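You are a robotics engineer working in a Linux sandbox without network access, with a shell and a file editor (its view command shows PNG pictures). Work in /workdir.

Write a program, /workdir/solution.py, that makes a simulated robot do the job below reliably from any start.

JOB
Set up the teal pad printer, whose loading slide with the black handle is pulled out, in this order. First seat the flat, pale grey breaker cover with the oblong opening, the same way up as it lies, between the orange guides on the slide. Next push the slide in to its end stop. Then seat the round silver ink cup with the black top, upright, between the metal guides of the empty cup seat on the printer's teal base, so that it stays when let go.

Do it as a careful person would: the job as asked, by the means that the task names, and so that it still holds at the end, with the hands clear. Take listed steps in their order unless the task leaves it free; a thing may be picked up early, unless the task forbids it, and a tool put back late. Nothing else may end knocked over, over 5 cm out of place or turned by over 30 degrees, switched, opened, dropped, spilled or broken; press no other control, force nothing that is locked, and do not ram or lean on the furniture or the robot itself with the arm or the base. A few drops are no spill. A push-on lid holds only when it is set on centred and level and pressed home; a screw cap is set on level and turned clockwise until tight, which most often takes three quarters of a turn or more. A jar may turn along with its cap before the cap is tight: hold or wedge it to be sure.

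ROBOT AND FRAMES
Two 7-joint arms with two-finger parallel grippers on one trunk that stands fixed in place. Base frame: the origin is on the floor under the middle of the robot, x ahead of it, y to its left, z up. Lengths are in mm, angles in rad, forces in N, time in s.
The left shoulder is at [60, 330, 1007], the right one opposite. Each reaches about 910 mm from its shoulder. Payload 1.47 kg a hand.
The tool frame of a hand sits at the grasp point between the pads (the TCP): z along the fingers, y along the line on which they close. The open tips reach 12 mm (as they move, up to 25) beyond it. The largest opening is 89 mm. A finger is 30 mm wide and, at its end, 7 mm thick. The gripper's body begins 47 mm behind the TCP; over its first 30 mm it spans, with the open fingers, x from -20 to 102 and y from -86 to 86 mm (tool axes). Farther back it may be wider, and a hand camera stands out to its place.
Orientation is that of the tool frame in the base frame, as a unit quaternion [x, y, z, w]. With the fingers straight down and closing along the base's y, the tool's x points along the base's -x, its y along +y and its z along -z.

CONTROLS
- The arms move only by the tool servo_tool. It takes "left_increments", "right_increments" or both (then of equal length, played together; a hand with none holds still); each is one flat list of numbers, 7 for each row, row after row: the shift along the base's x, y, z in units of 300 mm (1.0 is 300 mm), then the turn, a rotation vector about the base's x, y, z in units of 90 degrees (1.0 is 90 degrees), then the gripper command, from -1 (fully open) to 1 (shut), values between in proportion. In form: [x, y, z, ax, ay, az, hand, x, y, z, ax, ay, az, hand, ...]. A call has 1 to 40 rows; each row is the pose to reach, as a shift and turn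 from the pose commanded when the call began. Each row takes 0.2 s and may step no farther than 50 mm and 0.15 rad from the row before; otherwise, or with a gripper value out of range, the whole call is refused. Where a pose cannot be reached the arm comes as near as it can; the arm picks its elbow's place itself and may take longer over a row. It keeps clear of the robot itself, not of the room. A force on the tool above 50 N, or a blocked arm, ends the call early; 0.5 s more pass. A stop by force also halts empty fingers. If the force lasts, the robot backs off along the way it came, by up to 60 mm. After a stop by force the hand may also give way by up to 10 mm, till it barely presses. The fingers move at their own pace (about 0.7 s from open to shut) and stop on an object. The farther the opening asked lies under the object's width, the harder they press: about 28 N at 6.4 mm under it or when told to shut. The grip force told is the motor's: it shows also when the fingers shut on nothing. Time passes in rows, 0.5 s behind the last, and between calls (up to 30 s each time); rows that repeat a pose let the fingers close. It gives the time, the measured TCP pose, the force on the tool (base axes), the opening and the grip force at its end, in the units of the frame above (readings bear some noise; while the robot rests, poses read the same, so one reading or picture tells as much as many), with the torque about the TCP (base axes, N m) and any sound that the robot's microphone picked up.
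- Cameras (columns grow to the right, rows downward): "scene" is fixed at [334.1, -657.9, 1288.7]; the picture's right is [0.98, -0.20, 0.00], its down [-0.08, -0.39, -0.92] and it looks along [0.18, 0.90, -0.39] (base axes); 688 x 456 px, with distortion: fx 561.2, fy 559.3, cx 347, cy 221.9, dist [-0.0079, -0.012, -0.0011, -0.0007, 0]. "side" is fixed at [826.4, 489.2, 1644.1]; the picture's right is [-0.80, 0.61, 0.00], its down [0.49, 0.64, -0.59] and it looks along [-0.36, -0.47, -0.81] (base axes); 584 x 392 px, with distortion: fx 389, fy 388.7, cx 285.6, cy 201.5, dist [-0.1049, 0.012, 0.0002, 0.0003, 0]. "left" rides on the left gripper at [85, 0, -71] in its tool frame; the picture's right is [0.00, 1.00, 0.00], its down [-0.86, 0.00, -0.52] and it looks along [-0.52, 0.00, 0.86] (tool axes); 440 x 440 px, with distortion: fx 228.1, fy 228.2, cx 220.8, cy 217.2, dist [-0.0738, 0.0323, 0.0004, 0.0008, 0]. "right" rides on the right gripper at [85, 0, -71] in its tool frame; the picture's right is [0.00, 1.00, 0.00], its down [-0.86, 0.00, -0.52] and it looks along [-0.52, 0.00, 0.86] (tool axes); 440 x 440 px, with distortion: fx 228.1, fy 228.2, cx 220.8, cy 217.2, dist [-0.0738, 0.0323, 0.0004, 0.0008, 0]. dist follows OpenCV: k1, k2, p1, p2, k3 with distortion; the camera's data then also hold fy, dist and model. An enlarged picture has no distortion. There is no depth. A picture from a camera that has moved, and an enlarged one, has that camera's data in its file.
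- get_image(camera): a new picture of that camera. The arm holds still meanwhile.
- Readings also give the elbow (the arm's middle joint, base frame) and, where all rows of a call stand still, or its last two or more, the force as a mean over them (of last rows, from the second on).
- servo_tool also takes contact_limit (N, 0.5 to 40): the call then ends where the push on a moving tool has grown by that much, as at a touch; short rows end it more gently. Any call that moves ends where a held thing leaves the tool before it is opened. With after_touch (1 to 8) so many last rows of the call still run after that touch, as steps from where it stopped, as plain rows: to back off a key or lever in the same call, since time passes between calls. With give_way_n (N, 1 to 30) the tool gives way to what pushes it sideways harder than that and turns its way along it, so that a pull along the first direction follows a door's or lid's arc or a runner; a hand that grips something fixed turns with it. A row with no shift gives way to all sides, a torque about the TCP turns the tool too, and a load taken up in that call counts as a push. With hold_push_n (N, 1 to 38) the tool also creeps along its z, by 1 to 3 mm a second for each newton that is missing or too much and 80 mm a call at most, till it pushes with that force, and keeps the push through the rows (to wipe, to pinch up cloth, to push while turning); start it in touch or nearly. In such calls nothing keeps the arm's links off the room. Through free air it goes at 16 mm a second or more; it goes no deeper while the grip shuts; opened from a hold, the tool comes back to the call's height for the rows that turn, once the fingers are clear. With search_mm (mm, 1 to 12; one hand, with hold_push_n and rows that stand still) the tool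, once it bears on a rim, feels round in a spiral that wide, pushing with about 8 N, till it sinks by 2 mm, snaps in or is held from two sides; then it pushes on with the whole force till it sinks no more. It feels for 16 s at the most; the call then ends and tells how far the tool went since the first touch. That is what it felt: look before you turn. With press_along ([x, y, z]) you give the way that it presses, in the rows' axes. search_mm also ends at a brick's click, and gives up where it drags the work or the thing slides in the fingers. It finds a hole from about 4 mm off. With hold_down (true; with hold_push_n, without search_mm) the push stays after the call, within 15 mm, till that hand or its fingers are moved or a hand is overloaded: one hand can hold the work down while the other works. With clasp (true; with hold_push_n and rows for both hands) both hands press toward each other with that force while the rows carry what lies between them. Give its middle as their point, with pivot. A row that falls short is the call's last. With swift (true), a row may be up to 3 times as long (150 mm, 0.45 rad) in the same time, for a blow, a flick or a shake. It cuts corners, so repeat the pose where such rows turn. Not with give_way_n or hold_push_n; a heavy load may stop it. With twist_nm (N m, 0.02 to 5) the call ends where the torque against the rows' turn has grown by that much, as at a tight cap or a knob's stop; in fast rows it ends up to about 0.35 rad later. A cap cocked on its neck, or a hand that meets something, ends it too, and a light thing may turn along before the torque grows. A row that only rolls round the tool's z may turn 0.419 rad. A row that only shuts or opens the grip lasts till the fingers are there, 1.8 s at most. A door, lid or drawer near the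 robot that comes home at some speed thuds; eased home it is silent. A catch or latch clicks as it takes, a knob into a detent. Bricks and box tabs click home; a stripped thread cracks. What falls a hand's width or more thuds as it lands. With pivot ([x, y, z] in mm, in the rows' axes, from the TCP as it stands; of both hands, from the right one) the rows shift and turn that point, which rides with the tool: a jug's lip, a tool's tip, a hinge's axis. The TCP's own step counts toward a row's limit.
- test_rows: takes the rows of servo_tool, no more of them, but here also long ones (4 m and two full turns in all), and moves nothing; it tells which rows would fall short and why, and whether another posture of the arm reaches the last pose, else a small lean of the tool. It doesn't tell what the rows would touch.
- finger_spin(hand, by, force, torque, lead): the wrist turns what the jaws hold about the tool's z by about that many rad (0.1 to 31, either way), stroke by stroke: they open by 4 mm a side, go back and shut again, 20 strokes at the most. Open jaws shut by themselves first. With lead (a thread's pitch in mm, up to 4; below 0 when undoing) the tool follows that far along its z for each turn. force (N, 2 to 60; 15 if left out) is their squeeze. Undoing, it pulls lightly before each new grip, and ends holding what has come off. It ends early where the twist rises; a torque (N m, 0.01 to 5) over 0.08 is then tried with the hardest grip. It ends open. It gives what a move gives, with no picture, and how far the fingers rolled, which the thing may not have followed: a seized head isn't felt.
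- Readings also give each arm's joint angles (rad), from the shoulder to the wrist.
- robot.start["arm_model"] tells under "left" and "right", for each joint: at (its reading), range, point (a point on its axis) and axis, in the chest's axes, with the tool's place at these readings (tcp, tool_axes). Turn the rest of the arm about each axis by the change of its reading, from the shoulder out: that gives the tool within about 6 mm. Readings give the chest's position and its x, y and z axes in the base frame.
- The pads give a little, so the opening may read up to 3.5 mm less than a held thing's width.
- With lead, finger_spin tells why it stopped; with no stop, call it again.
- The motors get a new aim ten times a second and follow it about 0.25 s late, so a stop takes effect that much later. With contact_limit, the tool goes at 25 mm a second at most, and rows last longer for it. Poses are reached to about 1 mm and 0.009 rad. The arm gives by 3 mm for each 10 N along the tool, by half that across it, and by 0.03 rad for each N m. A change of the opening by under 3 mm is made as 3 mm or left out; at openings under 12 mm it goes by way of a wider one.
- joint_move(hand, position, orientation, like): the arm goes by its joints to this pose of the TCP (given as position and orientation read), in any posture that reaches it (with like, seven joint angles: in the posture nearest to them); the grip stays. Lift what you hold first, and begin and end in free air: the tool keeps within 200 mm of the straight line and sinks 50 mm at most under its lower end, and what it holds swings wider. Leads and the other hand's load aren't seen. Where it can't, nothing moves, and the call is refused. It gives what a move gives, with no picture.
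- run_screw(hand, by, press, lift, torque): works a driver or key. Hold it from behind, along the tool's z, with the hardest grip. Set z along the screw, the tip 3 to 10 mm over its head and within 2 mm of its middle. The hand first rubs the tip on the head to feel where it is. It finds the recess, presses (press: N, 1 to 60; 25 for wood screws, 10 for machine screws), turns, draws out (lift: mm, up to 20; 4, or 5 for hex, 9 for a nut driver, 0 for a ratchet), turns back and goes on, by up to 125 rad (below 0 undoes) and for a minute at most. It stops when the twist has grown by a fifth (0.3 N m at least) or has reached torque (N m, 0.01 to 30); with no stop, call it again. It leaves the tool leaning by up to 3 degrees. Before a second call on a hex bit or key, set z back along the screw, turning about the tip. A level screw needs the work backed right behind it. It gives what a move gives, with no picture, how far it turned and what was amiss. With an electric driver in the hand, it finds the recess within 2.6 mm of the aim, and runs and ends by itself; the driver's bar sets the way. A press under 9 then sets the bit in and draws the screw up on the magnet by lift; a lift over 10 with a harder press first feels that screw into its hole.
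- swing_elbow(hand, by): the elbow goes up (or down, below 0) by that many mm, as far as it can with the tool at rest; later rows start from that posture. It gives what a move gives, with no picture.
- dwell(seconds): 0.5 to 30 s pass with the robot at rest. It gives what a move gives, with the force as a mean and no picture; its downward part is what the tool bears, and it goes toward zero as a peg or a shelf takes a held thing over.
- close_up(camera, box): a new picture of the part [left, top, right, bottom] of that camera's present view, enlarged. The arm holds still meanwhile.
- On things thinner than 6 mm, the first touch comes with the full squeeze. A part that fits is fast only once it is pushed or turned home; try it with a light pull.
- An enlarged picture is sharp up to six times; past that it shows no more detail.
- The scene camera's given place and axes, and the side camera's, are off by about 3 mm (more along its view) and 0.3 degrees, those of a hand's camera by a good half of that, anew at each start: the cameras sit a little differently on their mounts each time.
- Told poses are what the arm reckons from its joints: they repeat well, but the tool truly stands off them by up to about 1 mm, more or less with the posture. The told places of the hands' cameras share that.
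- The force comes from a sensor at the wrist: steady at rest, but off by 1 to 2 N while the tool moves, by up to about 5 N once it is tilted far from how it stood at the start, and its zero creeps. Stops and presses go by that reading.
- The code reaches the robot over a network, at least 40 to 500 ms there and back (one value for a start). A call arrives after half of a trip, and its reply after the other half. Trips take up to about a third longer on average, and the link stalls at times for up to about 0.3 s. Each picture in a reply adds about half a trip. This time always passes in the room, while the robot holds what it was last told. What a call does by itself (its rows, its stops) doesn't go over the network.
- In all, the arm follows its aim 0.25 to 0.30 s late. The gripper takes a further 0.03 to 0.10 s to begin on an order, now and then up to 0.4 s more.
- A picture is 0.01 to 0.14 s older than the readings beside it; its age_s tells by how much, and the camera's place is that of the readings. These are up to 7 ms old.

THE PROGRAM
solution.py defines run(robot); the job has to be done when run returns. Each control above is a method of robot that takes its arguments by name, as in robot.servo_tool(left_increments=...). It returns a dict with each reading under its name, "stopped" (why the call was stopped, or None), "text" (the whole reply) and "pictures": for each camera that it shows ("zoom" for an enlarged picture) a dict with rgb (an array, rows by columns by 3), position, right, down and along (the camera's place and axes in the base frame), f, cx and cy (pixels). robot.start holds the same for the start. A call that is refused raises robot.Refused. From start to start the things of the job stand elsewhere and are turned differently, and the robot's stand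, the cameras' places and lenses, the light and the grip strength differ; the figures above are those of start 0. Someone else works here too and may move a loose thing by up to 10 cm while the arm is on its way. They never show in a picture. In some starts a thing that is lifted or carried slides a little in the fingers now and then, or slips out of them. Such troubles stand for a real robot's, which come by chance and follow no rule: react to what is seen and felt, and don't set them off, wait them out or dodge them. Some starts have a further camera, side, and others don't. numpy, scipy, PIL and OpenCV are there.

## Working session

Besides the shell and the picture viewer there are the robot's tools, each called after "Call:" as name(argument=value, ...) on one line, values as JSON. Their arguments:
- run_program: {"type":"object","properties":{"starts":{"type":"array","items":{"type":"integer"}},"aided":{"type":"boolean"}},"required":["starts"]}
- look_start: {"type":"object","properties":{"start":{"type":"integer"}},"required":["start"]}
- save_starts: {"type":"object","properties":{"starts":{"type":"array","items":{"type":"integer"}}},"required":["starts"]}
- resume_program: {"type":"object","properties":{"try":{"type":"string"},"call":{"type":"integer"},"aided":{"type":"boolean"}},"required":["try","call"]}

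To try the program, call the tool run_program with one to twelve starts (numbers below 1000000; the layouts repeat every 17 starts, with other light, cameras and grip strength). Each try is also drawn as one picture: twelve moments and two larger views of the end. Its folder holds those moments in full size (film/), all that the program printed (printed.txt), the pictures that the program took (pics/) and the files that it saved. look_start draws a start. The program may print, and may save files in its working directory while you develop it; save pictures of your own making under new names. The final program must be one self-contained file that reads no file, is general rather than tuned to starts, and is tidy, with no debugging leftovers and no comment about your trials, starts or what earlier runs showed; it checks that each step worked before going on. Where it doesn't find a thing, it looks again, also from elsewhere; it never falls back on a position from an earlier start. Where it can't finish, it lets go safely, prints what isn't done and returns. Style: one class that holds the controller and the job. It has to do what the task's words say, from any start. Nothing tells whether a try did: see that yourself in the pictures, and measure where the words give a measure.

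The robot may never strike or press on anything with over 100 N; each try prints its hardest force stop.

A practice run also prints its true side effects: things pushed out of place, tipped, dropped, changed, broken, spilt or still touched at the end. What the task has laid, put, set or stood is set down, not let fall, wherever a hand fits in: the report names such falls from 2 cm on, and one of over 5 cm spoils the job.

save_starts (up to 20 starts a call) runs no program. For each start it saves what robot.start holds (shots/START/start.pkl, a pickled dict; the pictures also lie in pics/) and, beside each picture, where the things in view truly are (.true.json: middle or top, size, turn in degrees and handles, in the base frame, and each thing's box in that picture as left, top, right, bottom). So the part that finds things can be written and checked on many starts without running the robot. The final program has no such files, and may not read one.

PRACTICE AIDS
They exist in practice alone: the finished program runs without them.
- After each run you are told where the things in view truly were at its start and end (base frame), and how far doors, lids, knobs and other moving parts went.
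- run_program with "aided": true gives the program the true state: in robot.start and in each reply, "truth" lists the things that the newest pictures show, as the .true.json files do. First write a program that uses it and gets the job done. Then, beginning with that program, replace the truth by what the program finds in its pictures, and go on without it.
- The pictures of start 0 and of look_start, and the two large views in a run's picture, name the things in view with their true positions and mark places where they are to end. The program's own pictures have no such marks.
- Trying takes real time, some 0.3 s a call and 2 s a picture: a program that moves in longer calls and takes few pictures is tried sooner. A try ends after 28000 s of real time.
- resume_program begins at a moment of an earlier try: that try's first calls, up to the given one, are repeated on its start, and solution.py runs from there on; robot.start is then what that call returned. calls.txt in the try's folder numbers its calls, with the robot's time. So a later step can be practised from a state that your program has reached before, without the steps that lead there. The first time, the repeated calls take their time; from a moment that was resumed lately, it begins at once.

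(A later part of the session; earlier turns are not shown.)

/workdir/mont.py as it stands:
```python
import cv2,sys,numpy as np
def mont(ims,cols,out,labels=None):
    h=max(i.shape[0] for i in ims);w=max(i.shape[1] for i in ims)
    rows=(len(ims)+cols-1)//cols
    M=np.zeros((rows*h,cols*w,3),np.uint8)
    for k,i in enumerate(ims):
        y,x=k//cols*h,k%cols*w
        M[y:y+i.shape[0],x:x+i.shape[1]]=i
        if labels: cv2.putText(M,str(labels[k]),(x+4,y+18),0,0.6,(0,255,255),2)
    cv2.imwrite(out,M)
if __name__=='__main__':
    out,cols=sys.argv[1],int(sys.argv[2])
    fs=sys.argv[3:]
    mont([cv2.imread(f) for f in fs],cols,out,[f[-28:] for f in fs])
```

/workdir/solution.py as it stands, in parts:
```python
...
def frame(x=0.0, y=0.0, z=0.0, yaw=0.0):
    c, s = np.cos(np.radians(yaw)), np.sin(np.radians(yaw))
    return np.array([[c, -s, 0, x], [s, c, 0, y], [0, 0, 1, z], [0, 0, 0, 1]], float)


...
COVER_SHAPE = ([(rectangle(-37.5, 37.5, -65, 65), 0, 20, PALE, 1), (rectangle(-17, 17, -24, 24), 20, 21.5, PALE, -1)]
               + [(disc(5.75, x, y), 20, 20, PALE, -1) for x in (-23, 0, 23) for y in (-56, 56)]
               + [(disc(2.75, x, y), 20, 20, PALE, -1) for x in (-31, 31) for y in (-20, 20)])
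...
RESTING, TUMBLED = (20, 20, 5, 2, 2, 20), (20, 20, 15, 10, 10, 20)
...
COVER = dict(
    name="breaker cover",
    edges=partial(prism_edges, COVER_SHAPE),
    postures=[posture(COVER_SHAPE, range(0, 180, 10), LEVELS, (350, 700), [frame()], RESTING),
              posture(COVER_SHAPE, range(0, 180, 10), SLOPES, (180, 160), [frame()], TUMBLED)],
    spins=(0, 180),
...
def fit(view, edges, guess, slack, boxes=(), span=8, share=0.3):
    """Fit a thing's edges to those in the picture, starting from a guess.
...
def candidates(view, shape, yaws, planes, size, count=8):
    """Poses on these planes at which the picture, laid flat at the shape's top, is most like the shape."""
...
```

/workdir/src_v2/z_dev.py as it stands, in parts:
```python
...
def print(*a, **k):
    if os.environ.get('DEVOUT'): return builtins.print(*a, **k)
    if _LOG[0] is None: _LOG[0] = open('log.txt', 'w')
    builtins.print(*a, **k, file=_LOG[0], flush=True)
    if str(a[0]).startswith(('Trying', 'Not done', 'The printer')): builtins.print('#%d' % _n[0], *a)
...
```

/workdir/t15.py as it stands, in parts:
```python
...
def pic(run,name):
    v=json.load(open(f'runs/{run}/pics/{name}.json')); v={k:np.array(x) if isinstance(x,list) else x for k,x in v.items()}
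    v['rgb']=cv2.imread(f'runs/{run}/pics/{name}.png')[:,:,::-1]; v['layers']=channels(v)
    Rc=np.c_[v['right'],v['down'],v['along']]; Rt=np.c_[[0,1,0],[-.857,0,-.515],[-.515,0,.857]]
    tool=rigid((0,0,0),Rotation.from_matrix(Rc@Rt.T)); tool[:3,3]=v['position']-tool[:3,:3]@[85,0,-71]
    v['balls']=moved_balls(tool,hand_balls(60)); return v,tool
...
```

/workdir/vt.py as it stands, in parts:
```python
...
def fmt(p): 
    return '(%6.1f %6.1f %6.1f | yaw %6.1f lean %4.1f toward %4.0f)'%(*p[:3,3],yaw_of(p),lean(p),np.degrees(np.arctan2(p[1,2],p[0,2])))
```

View /workdir/v/a.png

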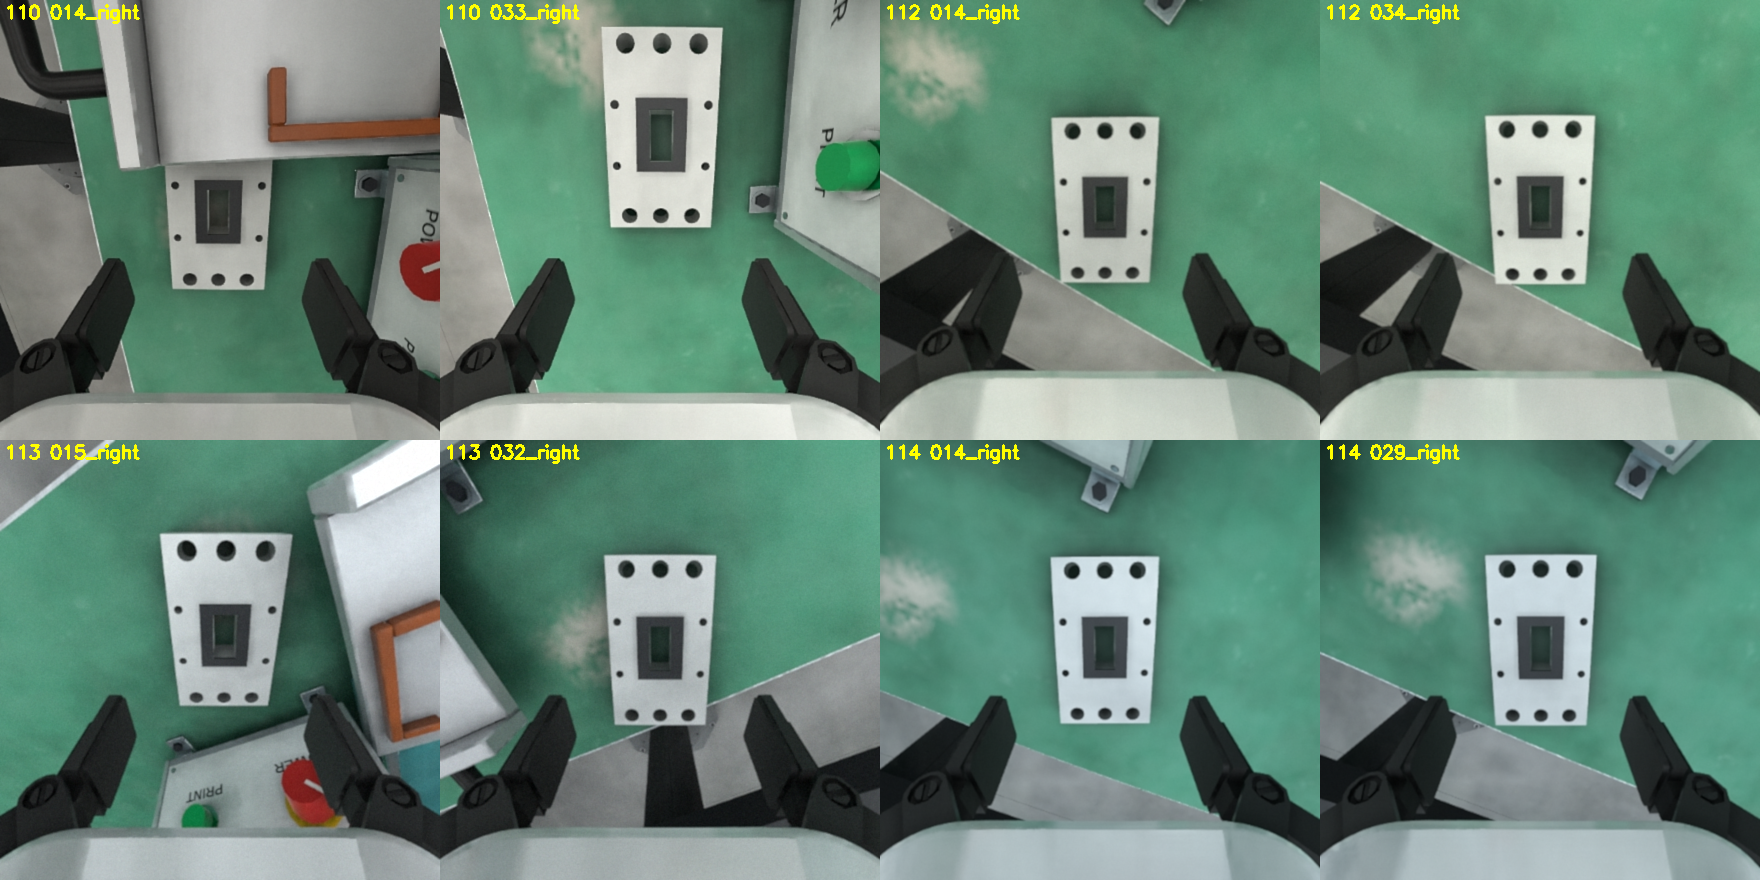

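```bash
cd /workdir && python3 - <<'EOF'
import cv2
from mont import mont
ims=[];labs=[]
for s in (102,104,105,107,108,109,110,111,112,113,114,115):
    im=cv2.imread(f'runs/034_start{s}/film.png')[600:,:640]
    ims.append(cv2.resize(im,None,fx=.75,fy=.75,interpolation=cv2.INTER_AREA));labs.append(s)
mont(ims,3,'v/b.png',labs)
EOF
cp solution.py good_034.py; ls runs/034_start104 runs/034_start104/pics | tr '\n' ' '; cat runs/034_start104/printed.txt
```

```text
runs/034_start104: calls.txt film film.png pics printed.txt solution.py  runs/034_start104/pics: 000_left.json 000_left.png 000_right.json 000_right.png 000_scene.json 000_scene.png 000_side.json 000_side.png 007_left.json 007_left.png 010_left.json 010_left.png 011_left.json 011_left.png 012_right.json 012_right.png 016_right.json 016_right.png 020_right.json 020_right.png 033_left.json 033_left.png 034_left.json 034_left.png 035_right.json 035_right.png 039_right.json 039_right.png 048_left.json 048_left.png 052_right.json 052_right.png 056_right.json 056_right.png 061_right.json 061_right.png 064_right.json 064_right.png 077_left.json 077_left.png 078_left.json 078_left.png 082_right.json 082_right.png 086_right.json 086_right.png 090_right.json 090_right.png 096_right.json 096_right.png 100_right.json 100_right.png 103_right.json 103_right.png 110_right.json 110_right.png 116_right.json 116_right.png 131_left.json 131_left.png 134_left.json 134_left.png 138_left.json 138_left.png 145_left.json 145_left.png 153_left.json 153_left.png 156_left.json 156_left.png 160_left.json 160_left.png 165_left.json 165_left.png 171_left.json 171_left.png Trying to seat the breaker cover: the breaker cover slipped out of the fingers
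Trying to seat the breaker cover: a finger touched something on its way round the breaker cover
Trying to seat the breaker cover: the breaker cover slipped out of the fingers
Trying to seat the ink cup: the ink cup slipped out of the fingers
The printer is set up.
```

View /workdir/v/b.png

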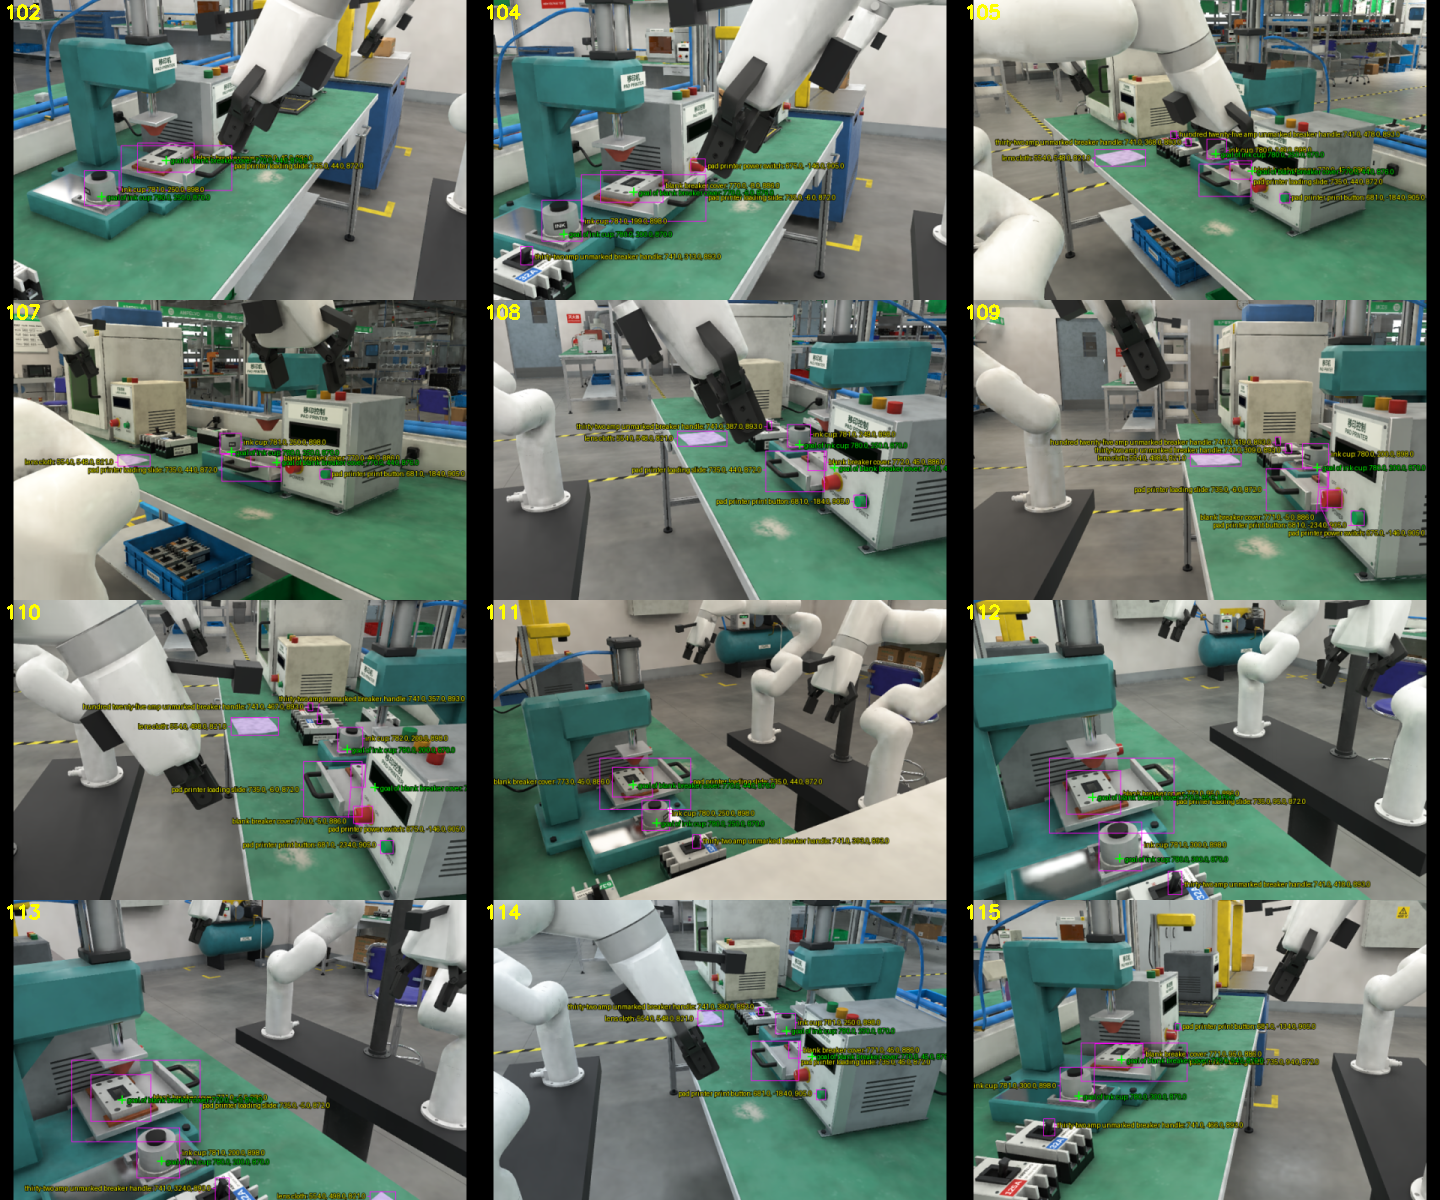

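```bash
cd /workdir && cat > t21.py <<'EOF'
from t15 import *
ims=[];labs=[]
for n in ['020_right','034_left','039_right','048_left','052_right','064_right','078_left','082_right','138_left','145_left','153_left','156_left']:
    v,tool=pic('034_start104',n); print(n,tool[:3,3].round())
    ims.append(cv2.imread(f'runs/034_start104/pics/{n}.png'));labs.append(n)
mont(ims,4,'v/a.png',labs)
EOF
python3 t21.py; sed -n 18,66p runs/034_start104/calls.txt | tr '\n' ';'; cmp solution.py runs/034_start104/solution.py && echo same
```

```text
020_right [ 574. -311.  846.]
034_left [569.  65. 985.]
039_right [ 578. -273.  911.]
048_left [569.  64. 986.]
052_right [ 576. -273.  913.]
064_right [ 601. -195.  841.]
078_left [569.  65. 985.]
082_right [ 594. -185.  926.]
138_left [482. -82. 855.]
145_left [780. 200. 936.]
153_left [576. 160. 969.]
156_left [550. 258. 918.]
18 48.7 s servo_tool;19 50.2 s servo_tool;20 52.0 s servo_tool;21 53.8 s servo_tool;22 57.7 s servo_tool;23 60.6 s servo_tool;24 60.7 s get_image;25 62.0 s get_image;26 64.5 s get_image;27 69.5 s servo_tool;28 73.4 s servo_tool;29 73.5 s get_image;30 75.7 s servo_tool;31 80.2 s servo_tool;32 82.6 s servo_tool;33 86.5 s servo_tool;34 89.4 s servo_tool;35 89.5 s get_image;36 93.6 s servo_tool;37 98.3 s servo_tool;38 98.4 s get_image;39 105.3 s servo_tool;40 109.5 s servo_tool;41 109.6 s get_image;42 112.7 s servo_tool;43 119.3 s servo_tool;44 119.4 s get_image;45 121.1 s servo_tool;46 125.5 s servo_tool;47 125.6 s get_image;48 127.4 s servo_tool;49 129.0 s servo_tool;50 137.5 s servo_tool;51 139.3 s servo_tool;52 140.8 s servo_tool;53 142.6 s servo_tool;54 144.4 s servo_tool;55 148.7 s servo_tool;56 151.6 s servo_tool;57 151.7 s get_image;58 153.1 s get_image;59 159.2 s servo_tool;60 162.8 s servo_tool;61 162.9 s get_image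;62 164.8 s servo_tool;63 169.2 s servo_tool;64 169.3 s get_image;65 171.1 s servo_tool;66 173.9 s servo_tool;same
```

View /workdir/v/a.png

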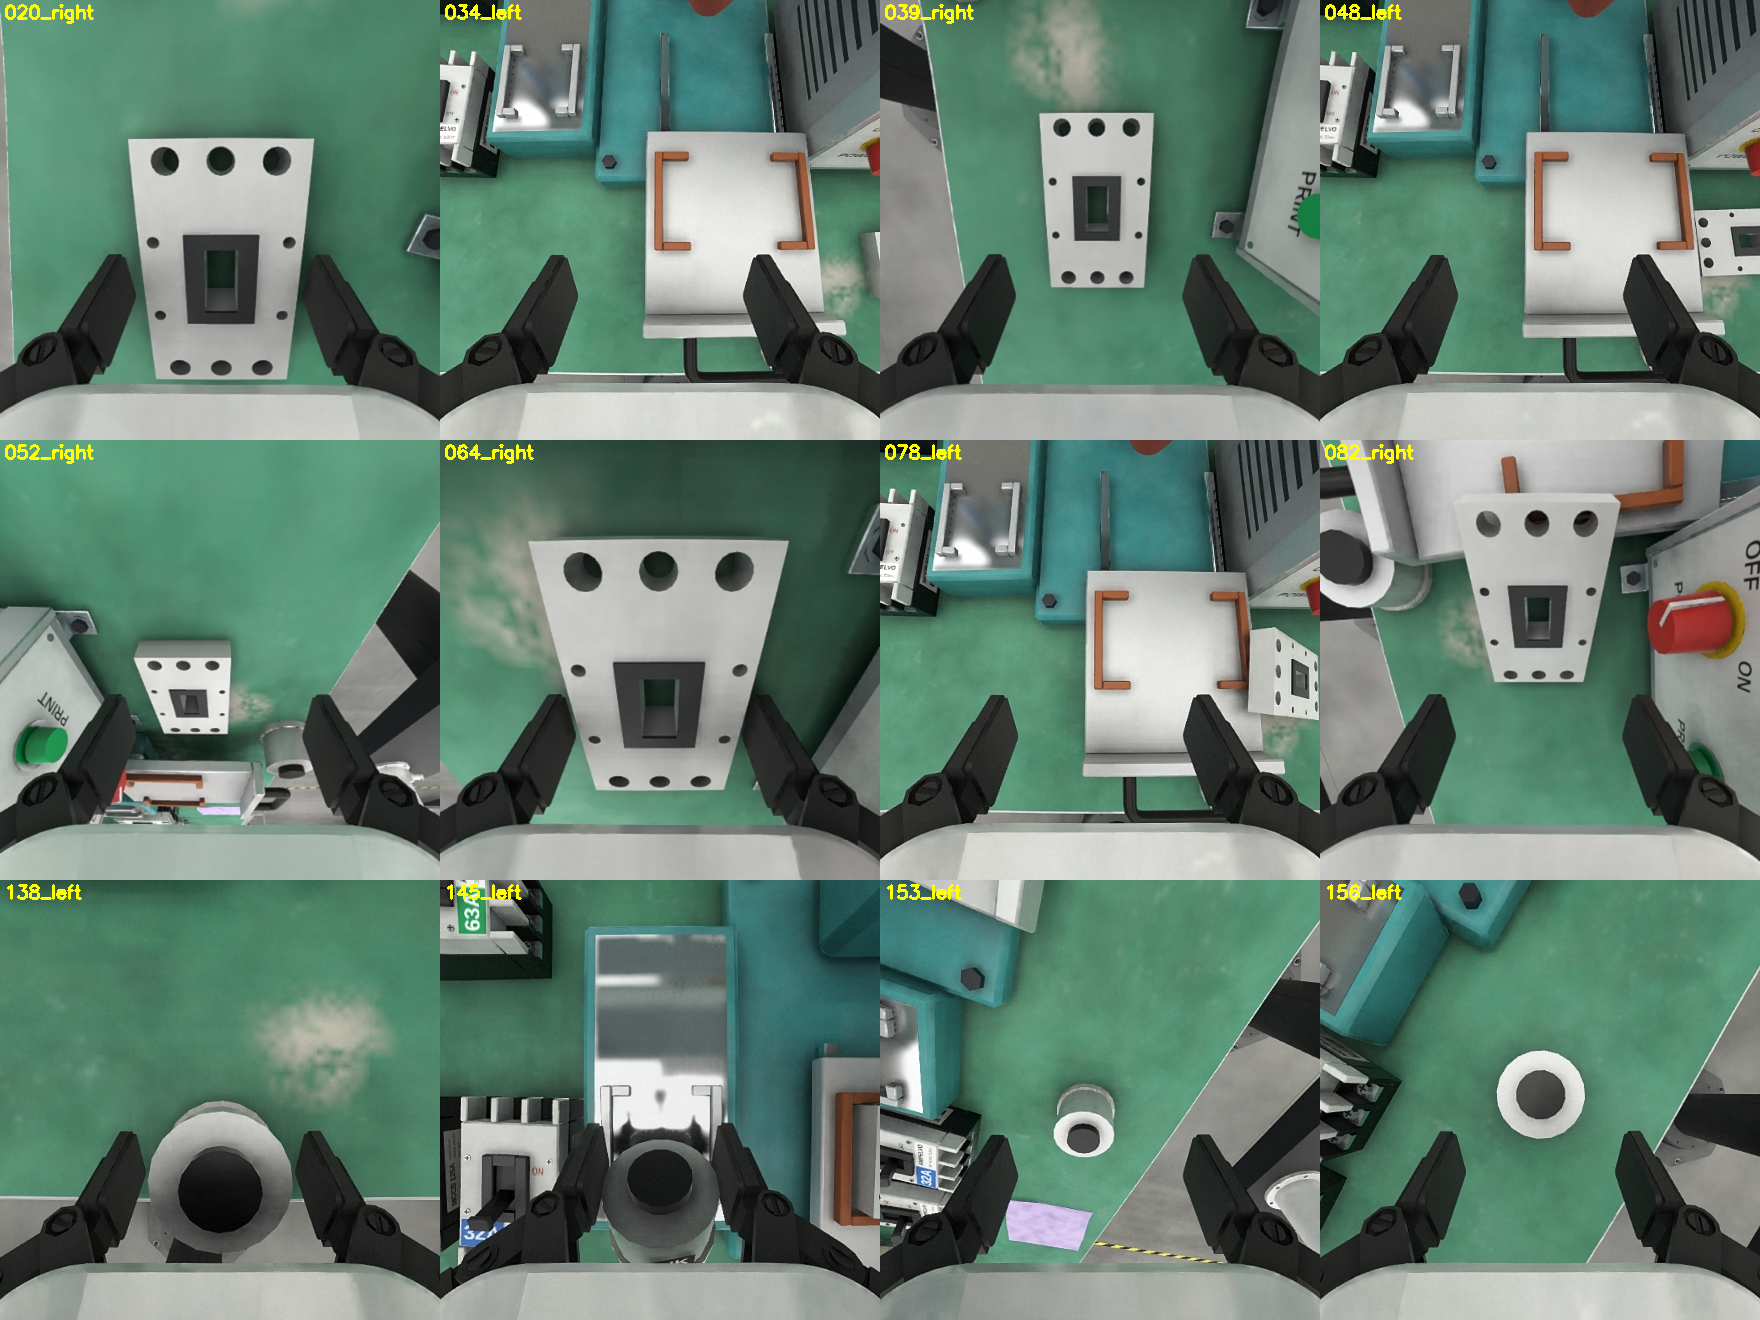

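Call:
run_program(starts=[103,106,116,117,118])

```text
start 103: the program ran to its end; ended at 182 s after 73 calls; force stops 0; side effects: none; picture: runs/035_start103/film.png
truly, at the start (base frame, mm): blank breaker cover middle [636.0, -225.0, 830.0], turned -17.0 degrees; pad printer fixture top [690.0, 94.0, 876.0], turned -90.0 degrees; pad printer loading slide middle [655.0, 94.0, 872.0], slid to 130.0 (shut 0.0, open 130.0); ink cup middle [574.0, 378.0, 848.0], turned 154.0 degrees; ink cup seat top [830.0, 300.0, 870.0], turned -90.0 degrees; pad printer power switch middle [725.0, -46.0, 905.0], turned to 0.0 degrees (shut 0.0, open 90.0); pad printer print button middle [731.0, -134.0, 905.0], slid to -0.0 (shut 0.0, open 2.0)
truly, at the end (base frame, mm): blank breaker cover middle [822.0, 95.0, 886.0], turned 0.0 degrees; pad printer fixture top [820.0, 94.0, 876.0], turned -90.0 degrees; pad printer loading slide middle [785.0, 94.0, 872.0], slid to -0.0 (shut 0.0, open 130.0); ink cup middle [830.0, 301.0, 898.0], turned 154.0 degrees; ink cup seat top [830.0, 300.0, 870.0], turned -90.0 degrees; lens cloth middle [604.0, 598.0, 821.0], its own corners [[526.0, 661.0, 824.0], [541.0, 524.0, 821.0], [678.0, 536.0, 824.0], [663.0, 673.0, 821.0]], 100% lying open
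truly, parts that move: pad printer loading slide slides from 0 (shut) to 130 (open) mm: 130 at the start, -0 to 130 on the way, -0 at the end; pad printer power switch turns from 0 (shut) to 90 (open) degrees: 0 at the start, 0 to 0 on the way, 0 at the end; pad printer print button slides from 0 (shut) to 2 (open) mm: -0 at the start, -0 to -0 on the way, -0 at the end; pad printer printing pad slides from 0 (shut) to 70 (open) mm: -0 at the start, -0 to -0 on the way, -0 at the end; thirty-two amp unmarked breaker handle turns from -18 (shut) to 18 (open) degrees: -18 at the start, -18 to -18 on the way, -18 at the end; hundred twenty-five amp unmarked breaker handle turns from -18 (shut) to 18 (open) degrees: -18 at the start, -18 to -18 on the way, -18 at the end; sixty-three amp breaker handle turns from -18 (shut) to 18 (open) degrees: -18 at the start, -18 to -18 on the way, -18 at the end
The printer is set up.

start 106: the program ran to its end; ended at 157 s after 58 calls; force stops 0; side effects: none; picture: runs/035_start106/film.png
truly, at the start (base frame, mm): blank breaker cover middle [618.0, -102.0, 830.0], turned -41.0 degrees; pad printer fixture top [690.0, 95.0, 876.0], turned -90.0 degrees; pad printer loading slide middle [655.0, 95.0, 872.0], slid to 130.0 (shut 0.0, open 130.0); ink cup middle [539.0, 353.0, 848.0], turned -5.0 degrees; ink cup seat top [830.0, 300.0, 870.0], turned -90.0 degrees; pad printer power switch middle [725.0, -46.0, 905.0], turned to 0.0 degrees (shut 0.0, open 90.0); pad printer print button middle [731.0, -134.0, 905.0], slid to -0.0 (shut 0.0, open 2.0)
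truly, at the end (base frame, mm): blank breaker cover middle [822.0, 95.0, 886.0], turned 180.0 degrees; pad printer fixture top [820.0, 95.0, 876.0], turned -90.0 degrees; pad printer loading slide middle [785.0, 95.0, 872.0], slid to -0.0 (shut 0.0, open 130.0); ink cup middle [830.0, 300.0, 898.0], turned -6.0 degrees; ink cup seat top [830.0, 300.0, 870.0], turned -90.0 degrees; lens cloth middle [604.0, 598.0, 821.0], its own corners [[526.0, 661.0, 824.0], [541.0, 524.0, 821.0], [678.0, 536.0, 824.0], [663.0, 673.0, 821.0]], 100% lying open
truly, parts that move: pad printer loading slide slides from 0 (shut) to 130 (open) mm: 130 at the start, -0 to 130 on the way, -0 at the end; pad printer power switch turns from 0 (shut) to 90 (open) degrees: 0 at the start, 0 to 0 on the way, 0 at the end; pad printer print button slides from 0 (shut) to 2 (open) mm: -0 at the start, -0 to -0 on the way, -0 at the end; pad printer printing pad slides from 0 (shut) to 70 (open) mm: -0 at the start, -0 to -0 on the way, -0 at the end; thirty-two amp unmarked breaker handle turns from -18 (shut) to 18 (open) degrees: -18 at the start, -18 to -18 on the way, -18 at the end; hundred twenty-five amp unmarked breaker handle turns from -18 (shut) to 18 (open) degrees: -18 at the start, -18 to -18 on the way, -18 at the end; sixty-three amp breaker handle turns from -18 (shut) to 18 (open) degrees: -18 at the start, -18 to -18 on the way, -18 at the end
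The printer is set up.

start 116: the program ran to its end; ended at 141 s after 54 calls; force stops 0; side effects: none; picture: runs/035_start116/film.png
truly, at the start (base frame, mm): blank breaker cover middle [583.0, -266.0, 830.0], turned -103.0 degrees; pad printer fixture top [640.0, 94.0, 876.0], turned -90.0 degrees; pad printer loading slide middle [605.0, 94.0, 872.0], slid to 130.0 (shut 0.0, open 130.0); ink cup middle [607.0, 380.0, 848.0], turned 151.0 degrees; ink cup seat top [780.0, 300.0, 870.0], turned -90.0 degrees; pad printer print button middle [681.0, -134.0, 905.0], slid to -0.0 (shut 0.0, open 2.0); pad printer power switch middle [675.0, -46.0, 905.0], turned to 0.0 degrees (shut 0.0, open 90.0)
truly, at the end (base frame, mm): blank breaker cover middle [773.0, 95.0, 886.0], turned 0.0 degrees; pad printer fixture top [770.0, 94.0, 876.0], turned -90.0 degrees; pad printer loading slide middle [735.0, 94.0, 872.0], slid to -0.0 (shut 0.0, open 130.0); ink cup middle [781.0, 300.0, 898.0], turned 151.0 degrees; ink cup seat top [780.0, 300.0, 870.0], turned -90.0 degrees; lens cloth middle [554.0, 598.0, 821.0], its own corners [[476.0, 661.0, 824.0], [491.0, 524.0, 821.0], [628.0, 536.0, 824.0], [613.0, 673.0, 821.0]], 100% lying open; pad printer print button middle [681.0, -134.0, 905.0], slid to -0.0 (shut 0.0, open 2.0)
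truly, parts that move: pad printer loading slide slides from 0 (shut) to 130 (open) mm: 130 at the start, -0 to 130 on the way, -0 at the end; pad printer print button slides from 0 (shut) to 2 (open) mm: -0 at the start, -0 to -0 on the way, -0 at the end; pad printer power switch turns from 0 (shut) to 90 (open) degrees: 0 at the start, 0 to 0 on the way, 0 at the end; pad printer printing pad slides from 0 (shut) to 70 (open) mm: -0 at the start, -0 to -0 on the way, -0 at the end; thirty-two amp unmarked breaker handle turns from -18 (shut) to 18 (open) degrees: -18 at the start, -18 to -18 on the way, -18 at the end; hundred twenty-five amp unmarked breaker handle turns from -18 (shut) to 18 (open) degrees: -18 at the start, -18 to -18 on the way, -18 at the end; sixty-three amp breaker handle turns from -18 (shut) to 18 (open) degrees: -18 at the start, -18 to -18 on the way, -18 at the end
The printer is set up.

start 117: the program ran to its end; ended at 251 s after 105 calls; force stops 0; side effects: none; picture: runs/035_start117/film.png
truly, at the start (base frame, mm): blank breaker cover middle [554.0, -274.0, 830.0], turned -122.0 degrees; pad printer fixture top [640.0, 94.0, 876.0], turned -90.0 degrees; pad printer loading slide middle [605.0, 94.0, 872.0], slid to 130.0 (shut 0.0, open 130.0); ink cup middle [492.0, 466.0, 848.0], turned 159.0 degrees; ink cup seat top [780.0, 300.0, 870.0], turned -90.0 degrees; pad printer power switch middle [675.0, -46.0, 905.0], turned to 0.0 degrees (shut 0.0, open 90.0); pad printer print button middle [681.0, -134.0, 905.0], slid to -0.0 (shut 0.0, open 2.0); pad printer printing pad middle [770.0, 130.0, 1000.0], slid to -0.0 (shut 0.0, open 70.0)
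truly, at the end (base frame, mm): blank breaker cover middle [771.0, 94.0, 886.0], turned -180.0 degrees; pad printer fixture top [770.0, 94.0, 876.0], turned -90.0 degrees; pad printer loading slide middle [735.0, 94.0, 872.0], slid to -0.0 (shut 0.0, open 130.0); ink cup middle [780.0, 300.0, 898.0], turned 159.0 degrees; ink cup seat top [780.0, 300.0, 870.0], turned -90.0 degrees; lens cloth middle [554.0, 598.0, 821.0], its own corners [[476.0, 661.0, 824.0], [491.0, 524.0, 821.0], [628.0, 536.0, 824.0], [613.0, 673.0, 821.0]], 100% lying open; pad printer print button middle [681.0, -134.0, 905.0], slid to -0.0 (shut 0.0, open 2.0)
truly, parts that move: pad printer loading slide slides from 0 (shut) to 130 (open) mm: 130 at the start, -0 to 130 on the way, -0 at the end; pad printer power switch turns from 0 (shut) to 90 (open) degrees: 0 at the start, 0 to 0 on the way, 0 at the end; pad printer print button slides from 0 (shut) to 2 (open) mm: -0 at the start, -0 to -0 on the way, -0 at the end; pad printer printing pad slides from 0 (shut) to 70 (open) mm: -0 at the start, -0 to -0 on the way, -0 at the end; thirty-two amp unmarked breaker handle turns from -18 (shut) to 18 (open) degrees: -18 at the start, -18 to -18 on the way, -18 at the end; hundred twenty-five amp unmarked breaker handle turns from -18 (shut) to 18 (open) degrees: -18 at the start, -18 to -18 on the way, -18 at the end; laser marker mark button slides from 0 (shut) to 2 (open) mm: -0 at the start, -0 to -0 on the way, -0 at the end; sixty-three amp breaker handle turns from -18 (shut) to 18 (open) degrees: -18 at the start, -18 to -18 on the way, -18 at the end
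Trying to seat the breaker cover: a finger touched something on its way round the breaker cover
Trying to seat the breaker cover: the breaker cover slipped out of the fingers
The printer is set up.

start 118: the program ran to its end; ended at 169 s after 68 calls; force stops 0; side effects: none; picture: runs/035_start118/film.png
truly, at the start (base frame, mm): blank breaker cover middle [564.0, -265.0, 830.0], turned 149.0 degrees; pad printer fixture top [640.0, -6.0, 876.0], turned -90.0 degrees; pad printer loading slide middle [605.0, -6.0, 872.0], slid to 130.0 (shut 0.0, open 130.0); ink cup middle [499.0, 205.0, 848.0], turned -163.0 degrees; ink cup seat top [780.0, 200.0, 870.0], turned -90.0 degrees; pad printer power switch middle [675.0, -146.0, 905.0], turned to 0.0 degrees (shut 0.0, open 90.0); pad printer print button middle [681.0, -234.0, 905.0], slid to -0.0 (shut 0.0, open 2.0); pad printer printing pad middle [770.0, 30.0, 1000.0], slid to -0.0 (shut 0.0, open 70.0)
truly, at the end (base frame, mm): blank breaker cover middle [770.0, -4.0, 886.0], turned 180.0 degrees; pad printer fixture top [770.0, -6.0, 876.0], turned -90.0 degrees; pad printer loading slide middle [735.0, -6.0, 872.0], slid to -0.0 (shut 0.0, open 130.0); ink cup middle [780.0, 200.0, 898.0], turned -164.0 degrees; ink cup seat top [780.0, 200.0, 870.0], turned -90.0 degrees; lens cloth middle [554.0, 498.0, 821.0], its own corners [[476.0, 561.0, 824.0], [491.0, 424.0, 821.0], [628.0, 436.0, 824.0], [613.0, 573.0, 821.0]], 100% lying open; pad printer print button middle [681.0, -234.0, 905.0], slid to -0.0 (shut 0.0, open 2.0); pad printer power switch middle [675.0, -146.0, 905.0], turned to 0.0 degrees (shut 0.0, open 90.0)
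truly, parts that move: pad printer loading slide slides from 0 (shut) to 130 (open) mm: 130 at the start, -0 to 130 on the way, -0 at the end; pad printer power switch turns from 0 (shut) to 90 (open) degrees: 0 at the start, 0 to 0 on the way, 0 at the end; pad printer print button slides from 0 (shut) to 2 (open) mm: -0 at the start, -0 to -0 on the way, -0 at the end; pad printer printing pad slides from 0 (shut) to 70 (open) mm: -0 at the start, -0 to -0 on the way, -0 at the end
Trying to seat the breaker cover: the breaker cover is not between the fingers
The printer is set up.
```

View /workdir/runs/035_start117/film.png

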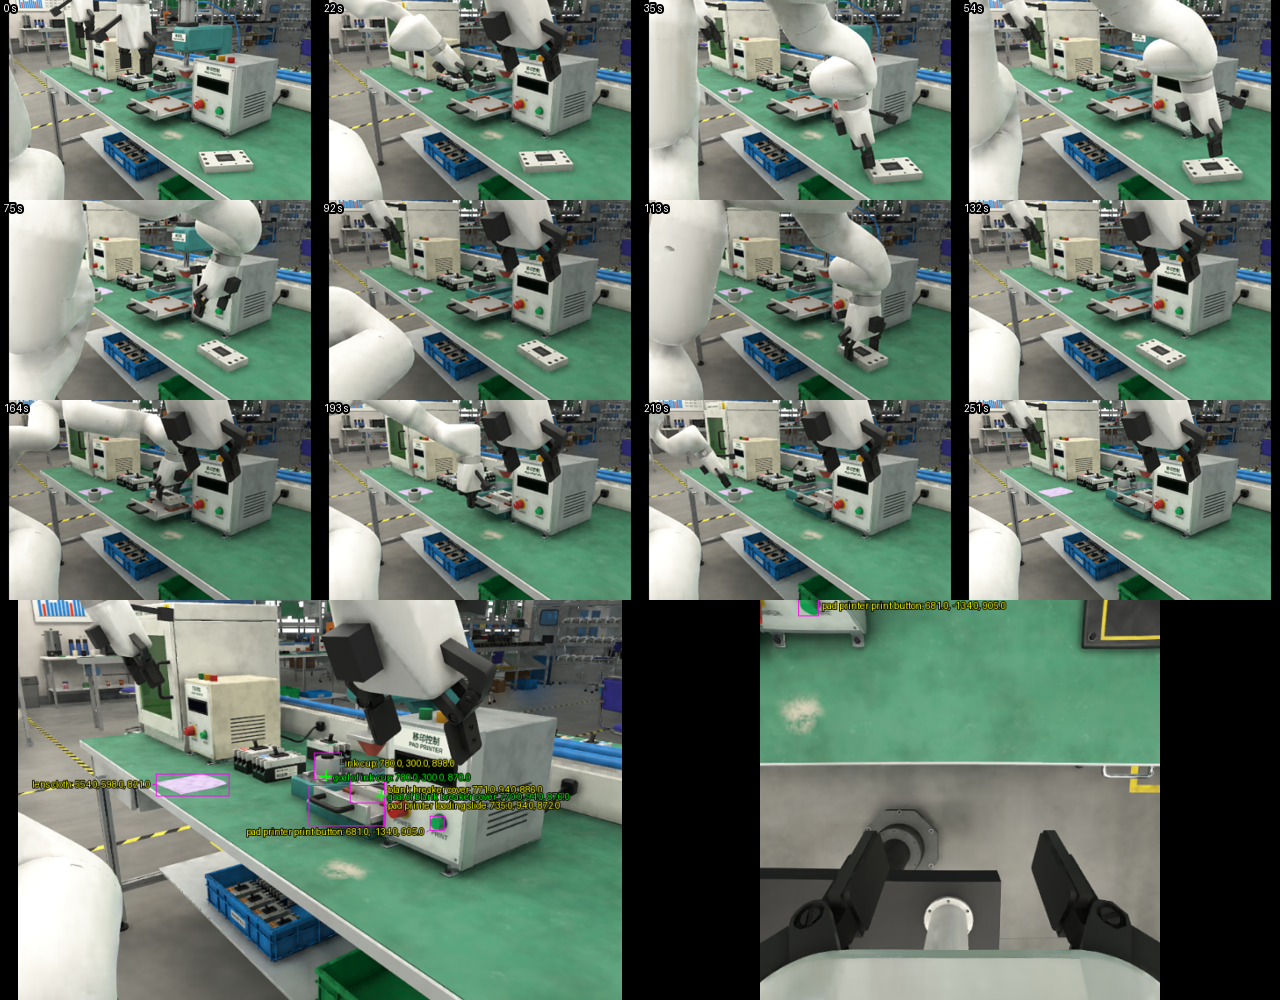

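```bash
cd /workdir && cat > t22.py <<'EOF'
from t15 import *
import glob
for s,st in (('117',(554,-274,-122)),('118',(564,-265,149))):
    for f in sorted(glob.glob(f'runs/035_start{s}/pics/*_right.png'))[1:14]:
        n=os.path.basename(f)[:-4]
        v,tool=pic('035_start'+s,n)
        best=max((fit(v,COVER['edges'],g,RESTING,share=.45) for g in candidates(v,COVER_SHAPE,range(0,180,10),[frame(600,0,820),frame(600,0,876)],(350,700))),key=lambda r:r[1] or 0,default=(None,0))
        print(s,n,'tcp',tool[:3,3].round(),'seen',vt.fmt(best[0]) if best[0] is not None else None,round(best[1] or 0,2))
EOF
python3 t22.py; cmp solution.py runs/035_start117/solution.py && echo same
```

```text
117 014_right tcp [ 533. -259.  911.] seen ( 553.9 -273.6  820.8 | yaw   58.6 lean  0.3 toward  121) 0.99
117 026_right tcp [ 535. -262.  913.] seen ( 575.9 -344.5  819.4 | yaw   61.0 lean  1.1 toward   67) 0.99
117 028_right tcp [ 556. -334.  912.] seen ( 576.1 -343.9  820.9 | yaw   60.9 lean  0.2 toward -171) 0.98
117 032_right tcp [ 572. -342.  846.] seen ( 576.0 -344.0  820.0 | yaw   61.0 lean  0.1 toward   37) 1.0
117 048_right tcp [ 379. -360. 1130.] seen ( 574.3 -243.2  817.1 | yaw  174.6 lean  0.8 toward -133) 0.69
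117 051_right tcp [ 379. -360. 1130.] seen ( 574.2 -243.1  817.3 | yaw  174.5 lean  0.6 toward -136) 0.69
117 056_right tcp [ 471. -170. 1080.] seen ( 574.0 -244.4  819.6 | yaw  174.6 lean  0.1 toward   69) 0.86
117 059_right tcp [ 574. -243.  911.] seen ( 572.9 -245.2  820.6 | yaw  174.5 lean  0.2 toward  -47) 0.98
117 063_right tcp [ 573. -245.  842.] seen ( 573.2 -245.7  820.1 | yaw  174.5 lean  0.1 toward   40) 1.0
117 067_right tcp [ 529. -203.  872.] seen ( 523.8 -307.4  813.3 | yaw   85.3 lean  3.9 toward  -45) 0.3
117 073_right tcp [ 529. -203.  884.] seen ( 527.8 -204.0  820.1 | yaw    0.1 lean  0.1 toward -145) 1.0
118 014_right tcp [ 554. -284.  918.] seen ( 565.0 -262.3  821.6 | yaw  149.3 lean  0.4 toward -133) 1.0
118 018_right tcp [ 563. -265.  846.] seen ( 562.6 -182.0  820.2 | yaw  146.7 lean  1.1 toward  -49) 0.49
118 025_right tcp [ 380. -359. 1130.] seen ( 574.0 -171.5  822.7 | yaw  146.7 lean  0.4 toward  179) 1.0
118 030_right tcp [ 562. -190.  915.] seen ( 571.9 -170.0  821.8 | yaw  146.7 lean  0.5 toward -168) 1.0
118 034_right tcp [ 569. -173.  846.] seen ( 571.9 -170.1  821.5 | yaw  146.7 lean  0.2 toward -133) 1.0
118 044_right tcp [640. -40. 933.] seen ( 680.0 -286.2  820.7 | yaw   90.0 lean  0.1 toward  -90) 0.31
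118 046_right tcp [639. -42. 945.] seen ( 616.7   32.5  884.9 | yaw   91.4 lean  3.0 toward   27) 0.35
118 053_right tcp [640. -27. 956.] seen ( 639.6   -2.9  878.1 | yaw   -0.0 lean  0.4 toward -150) 1.0
same
```

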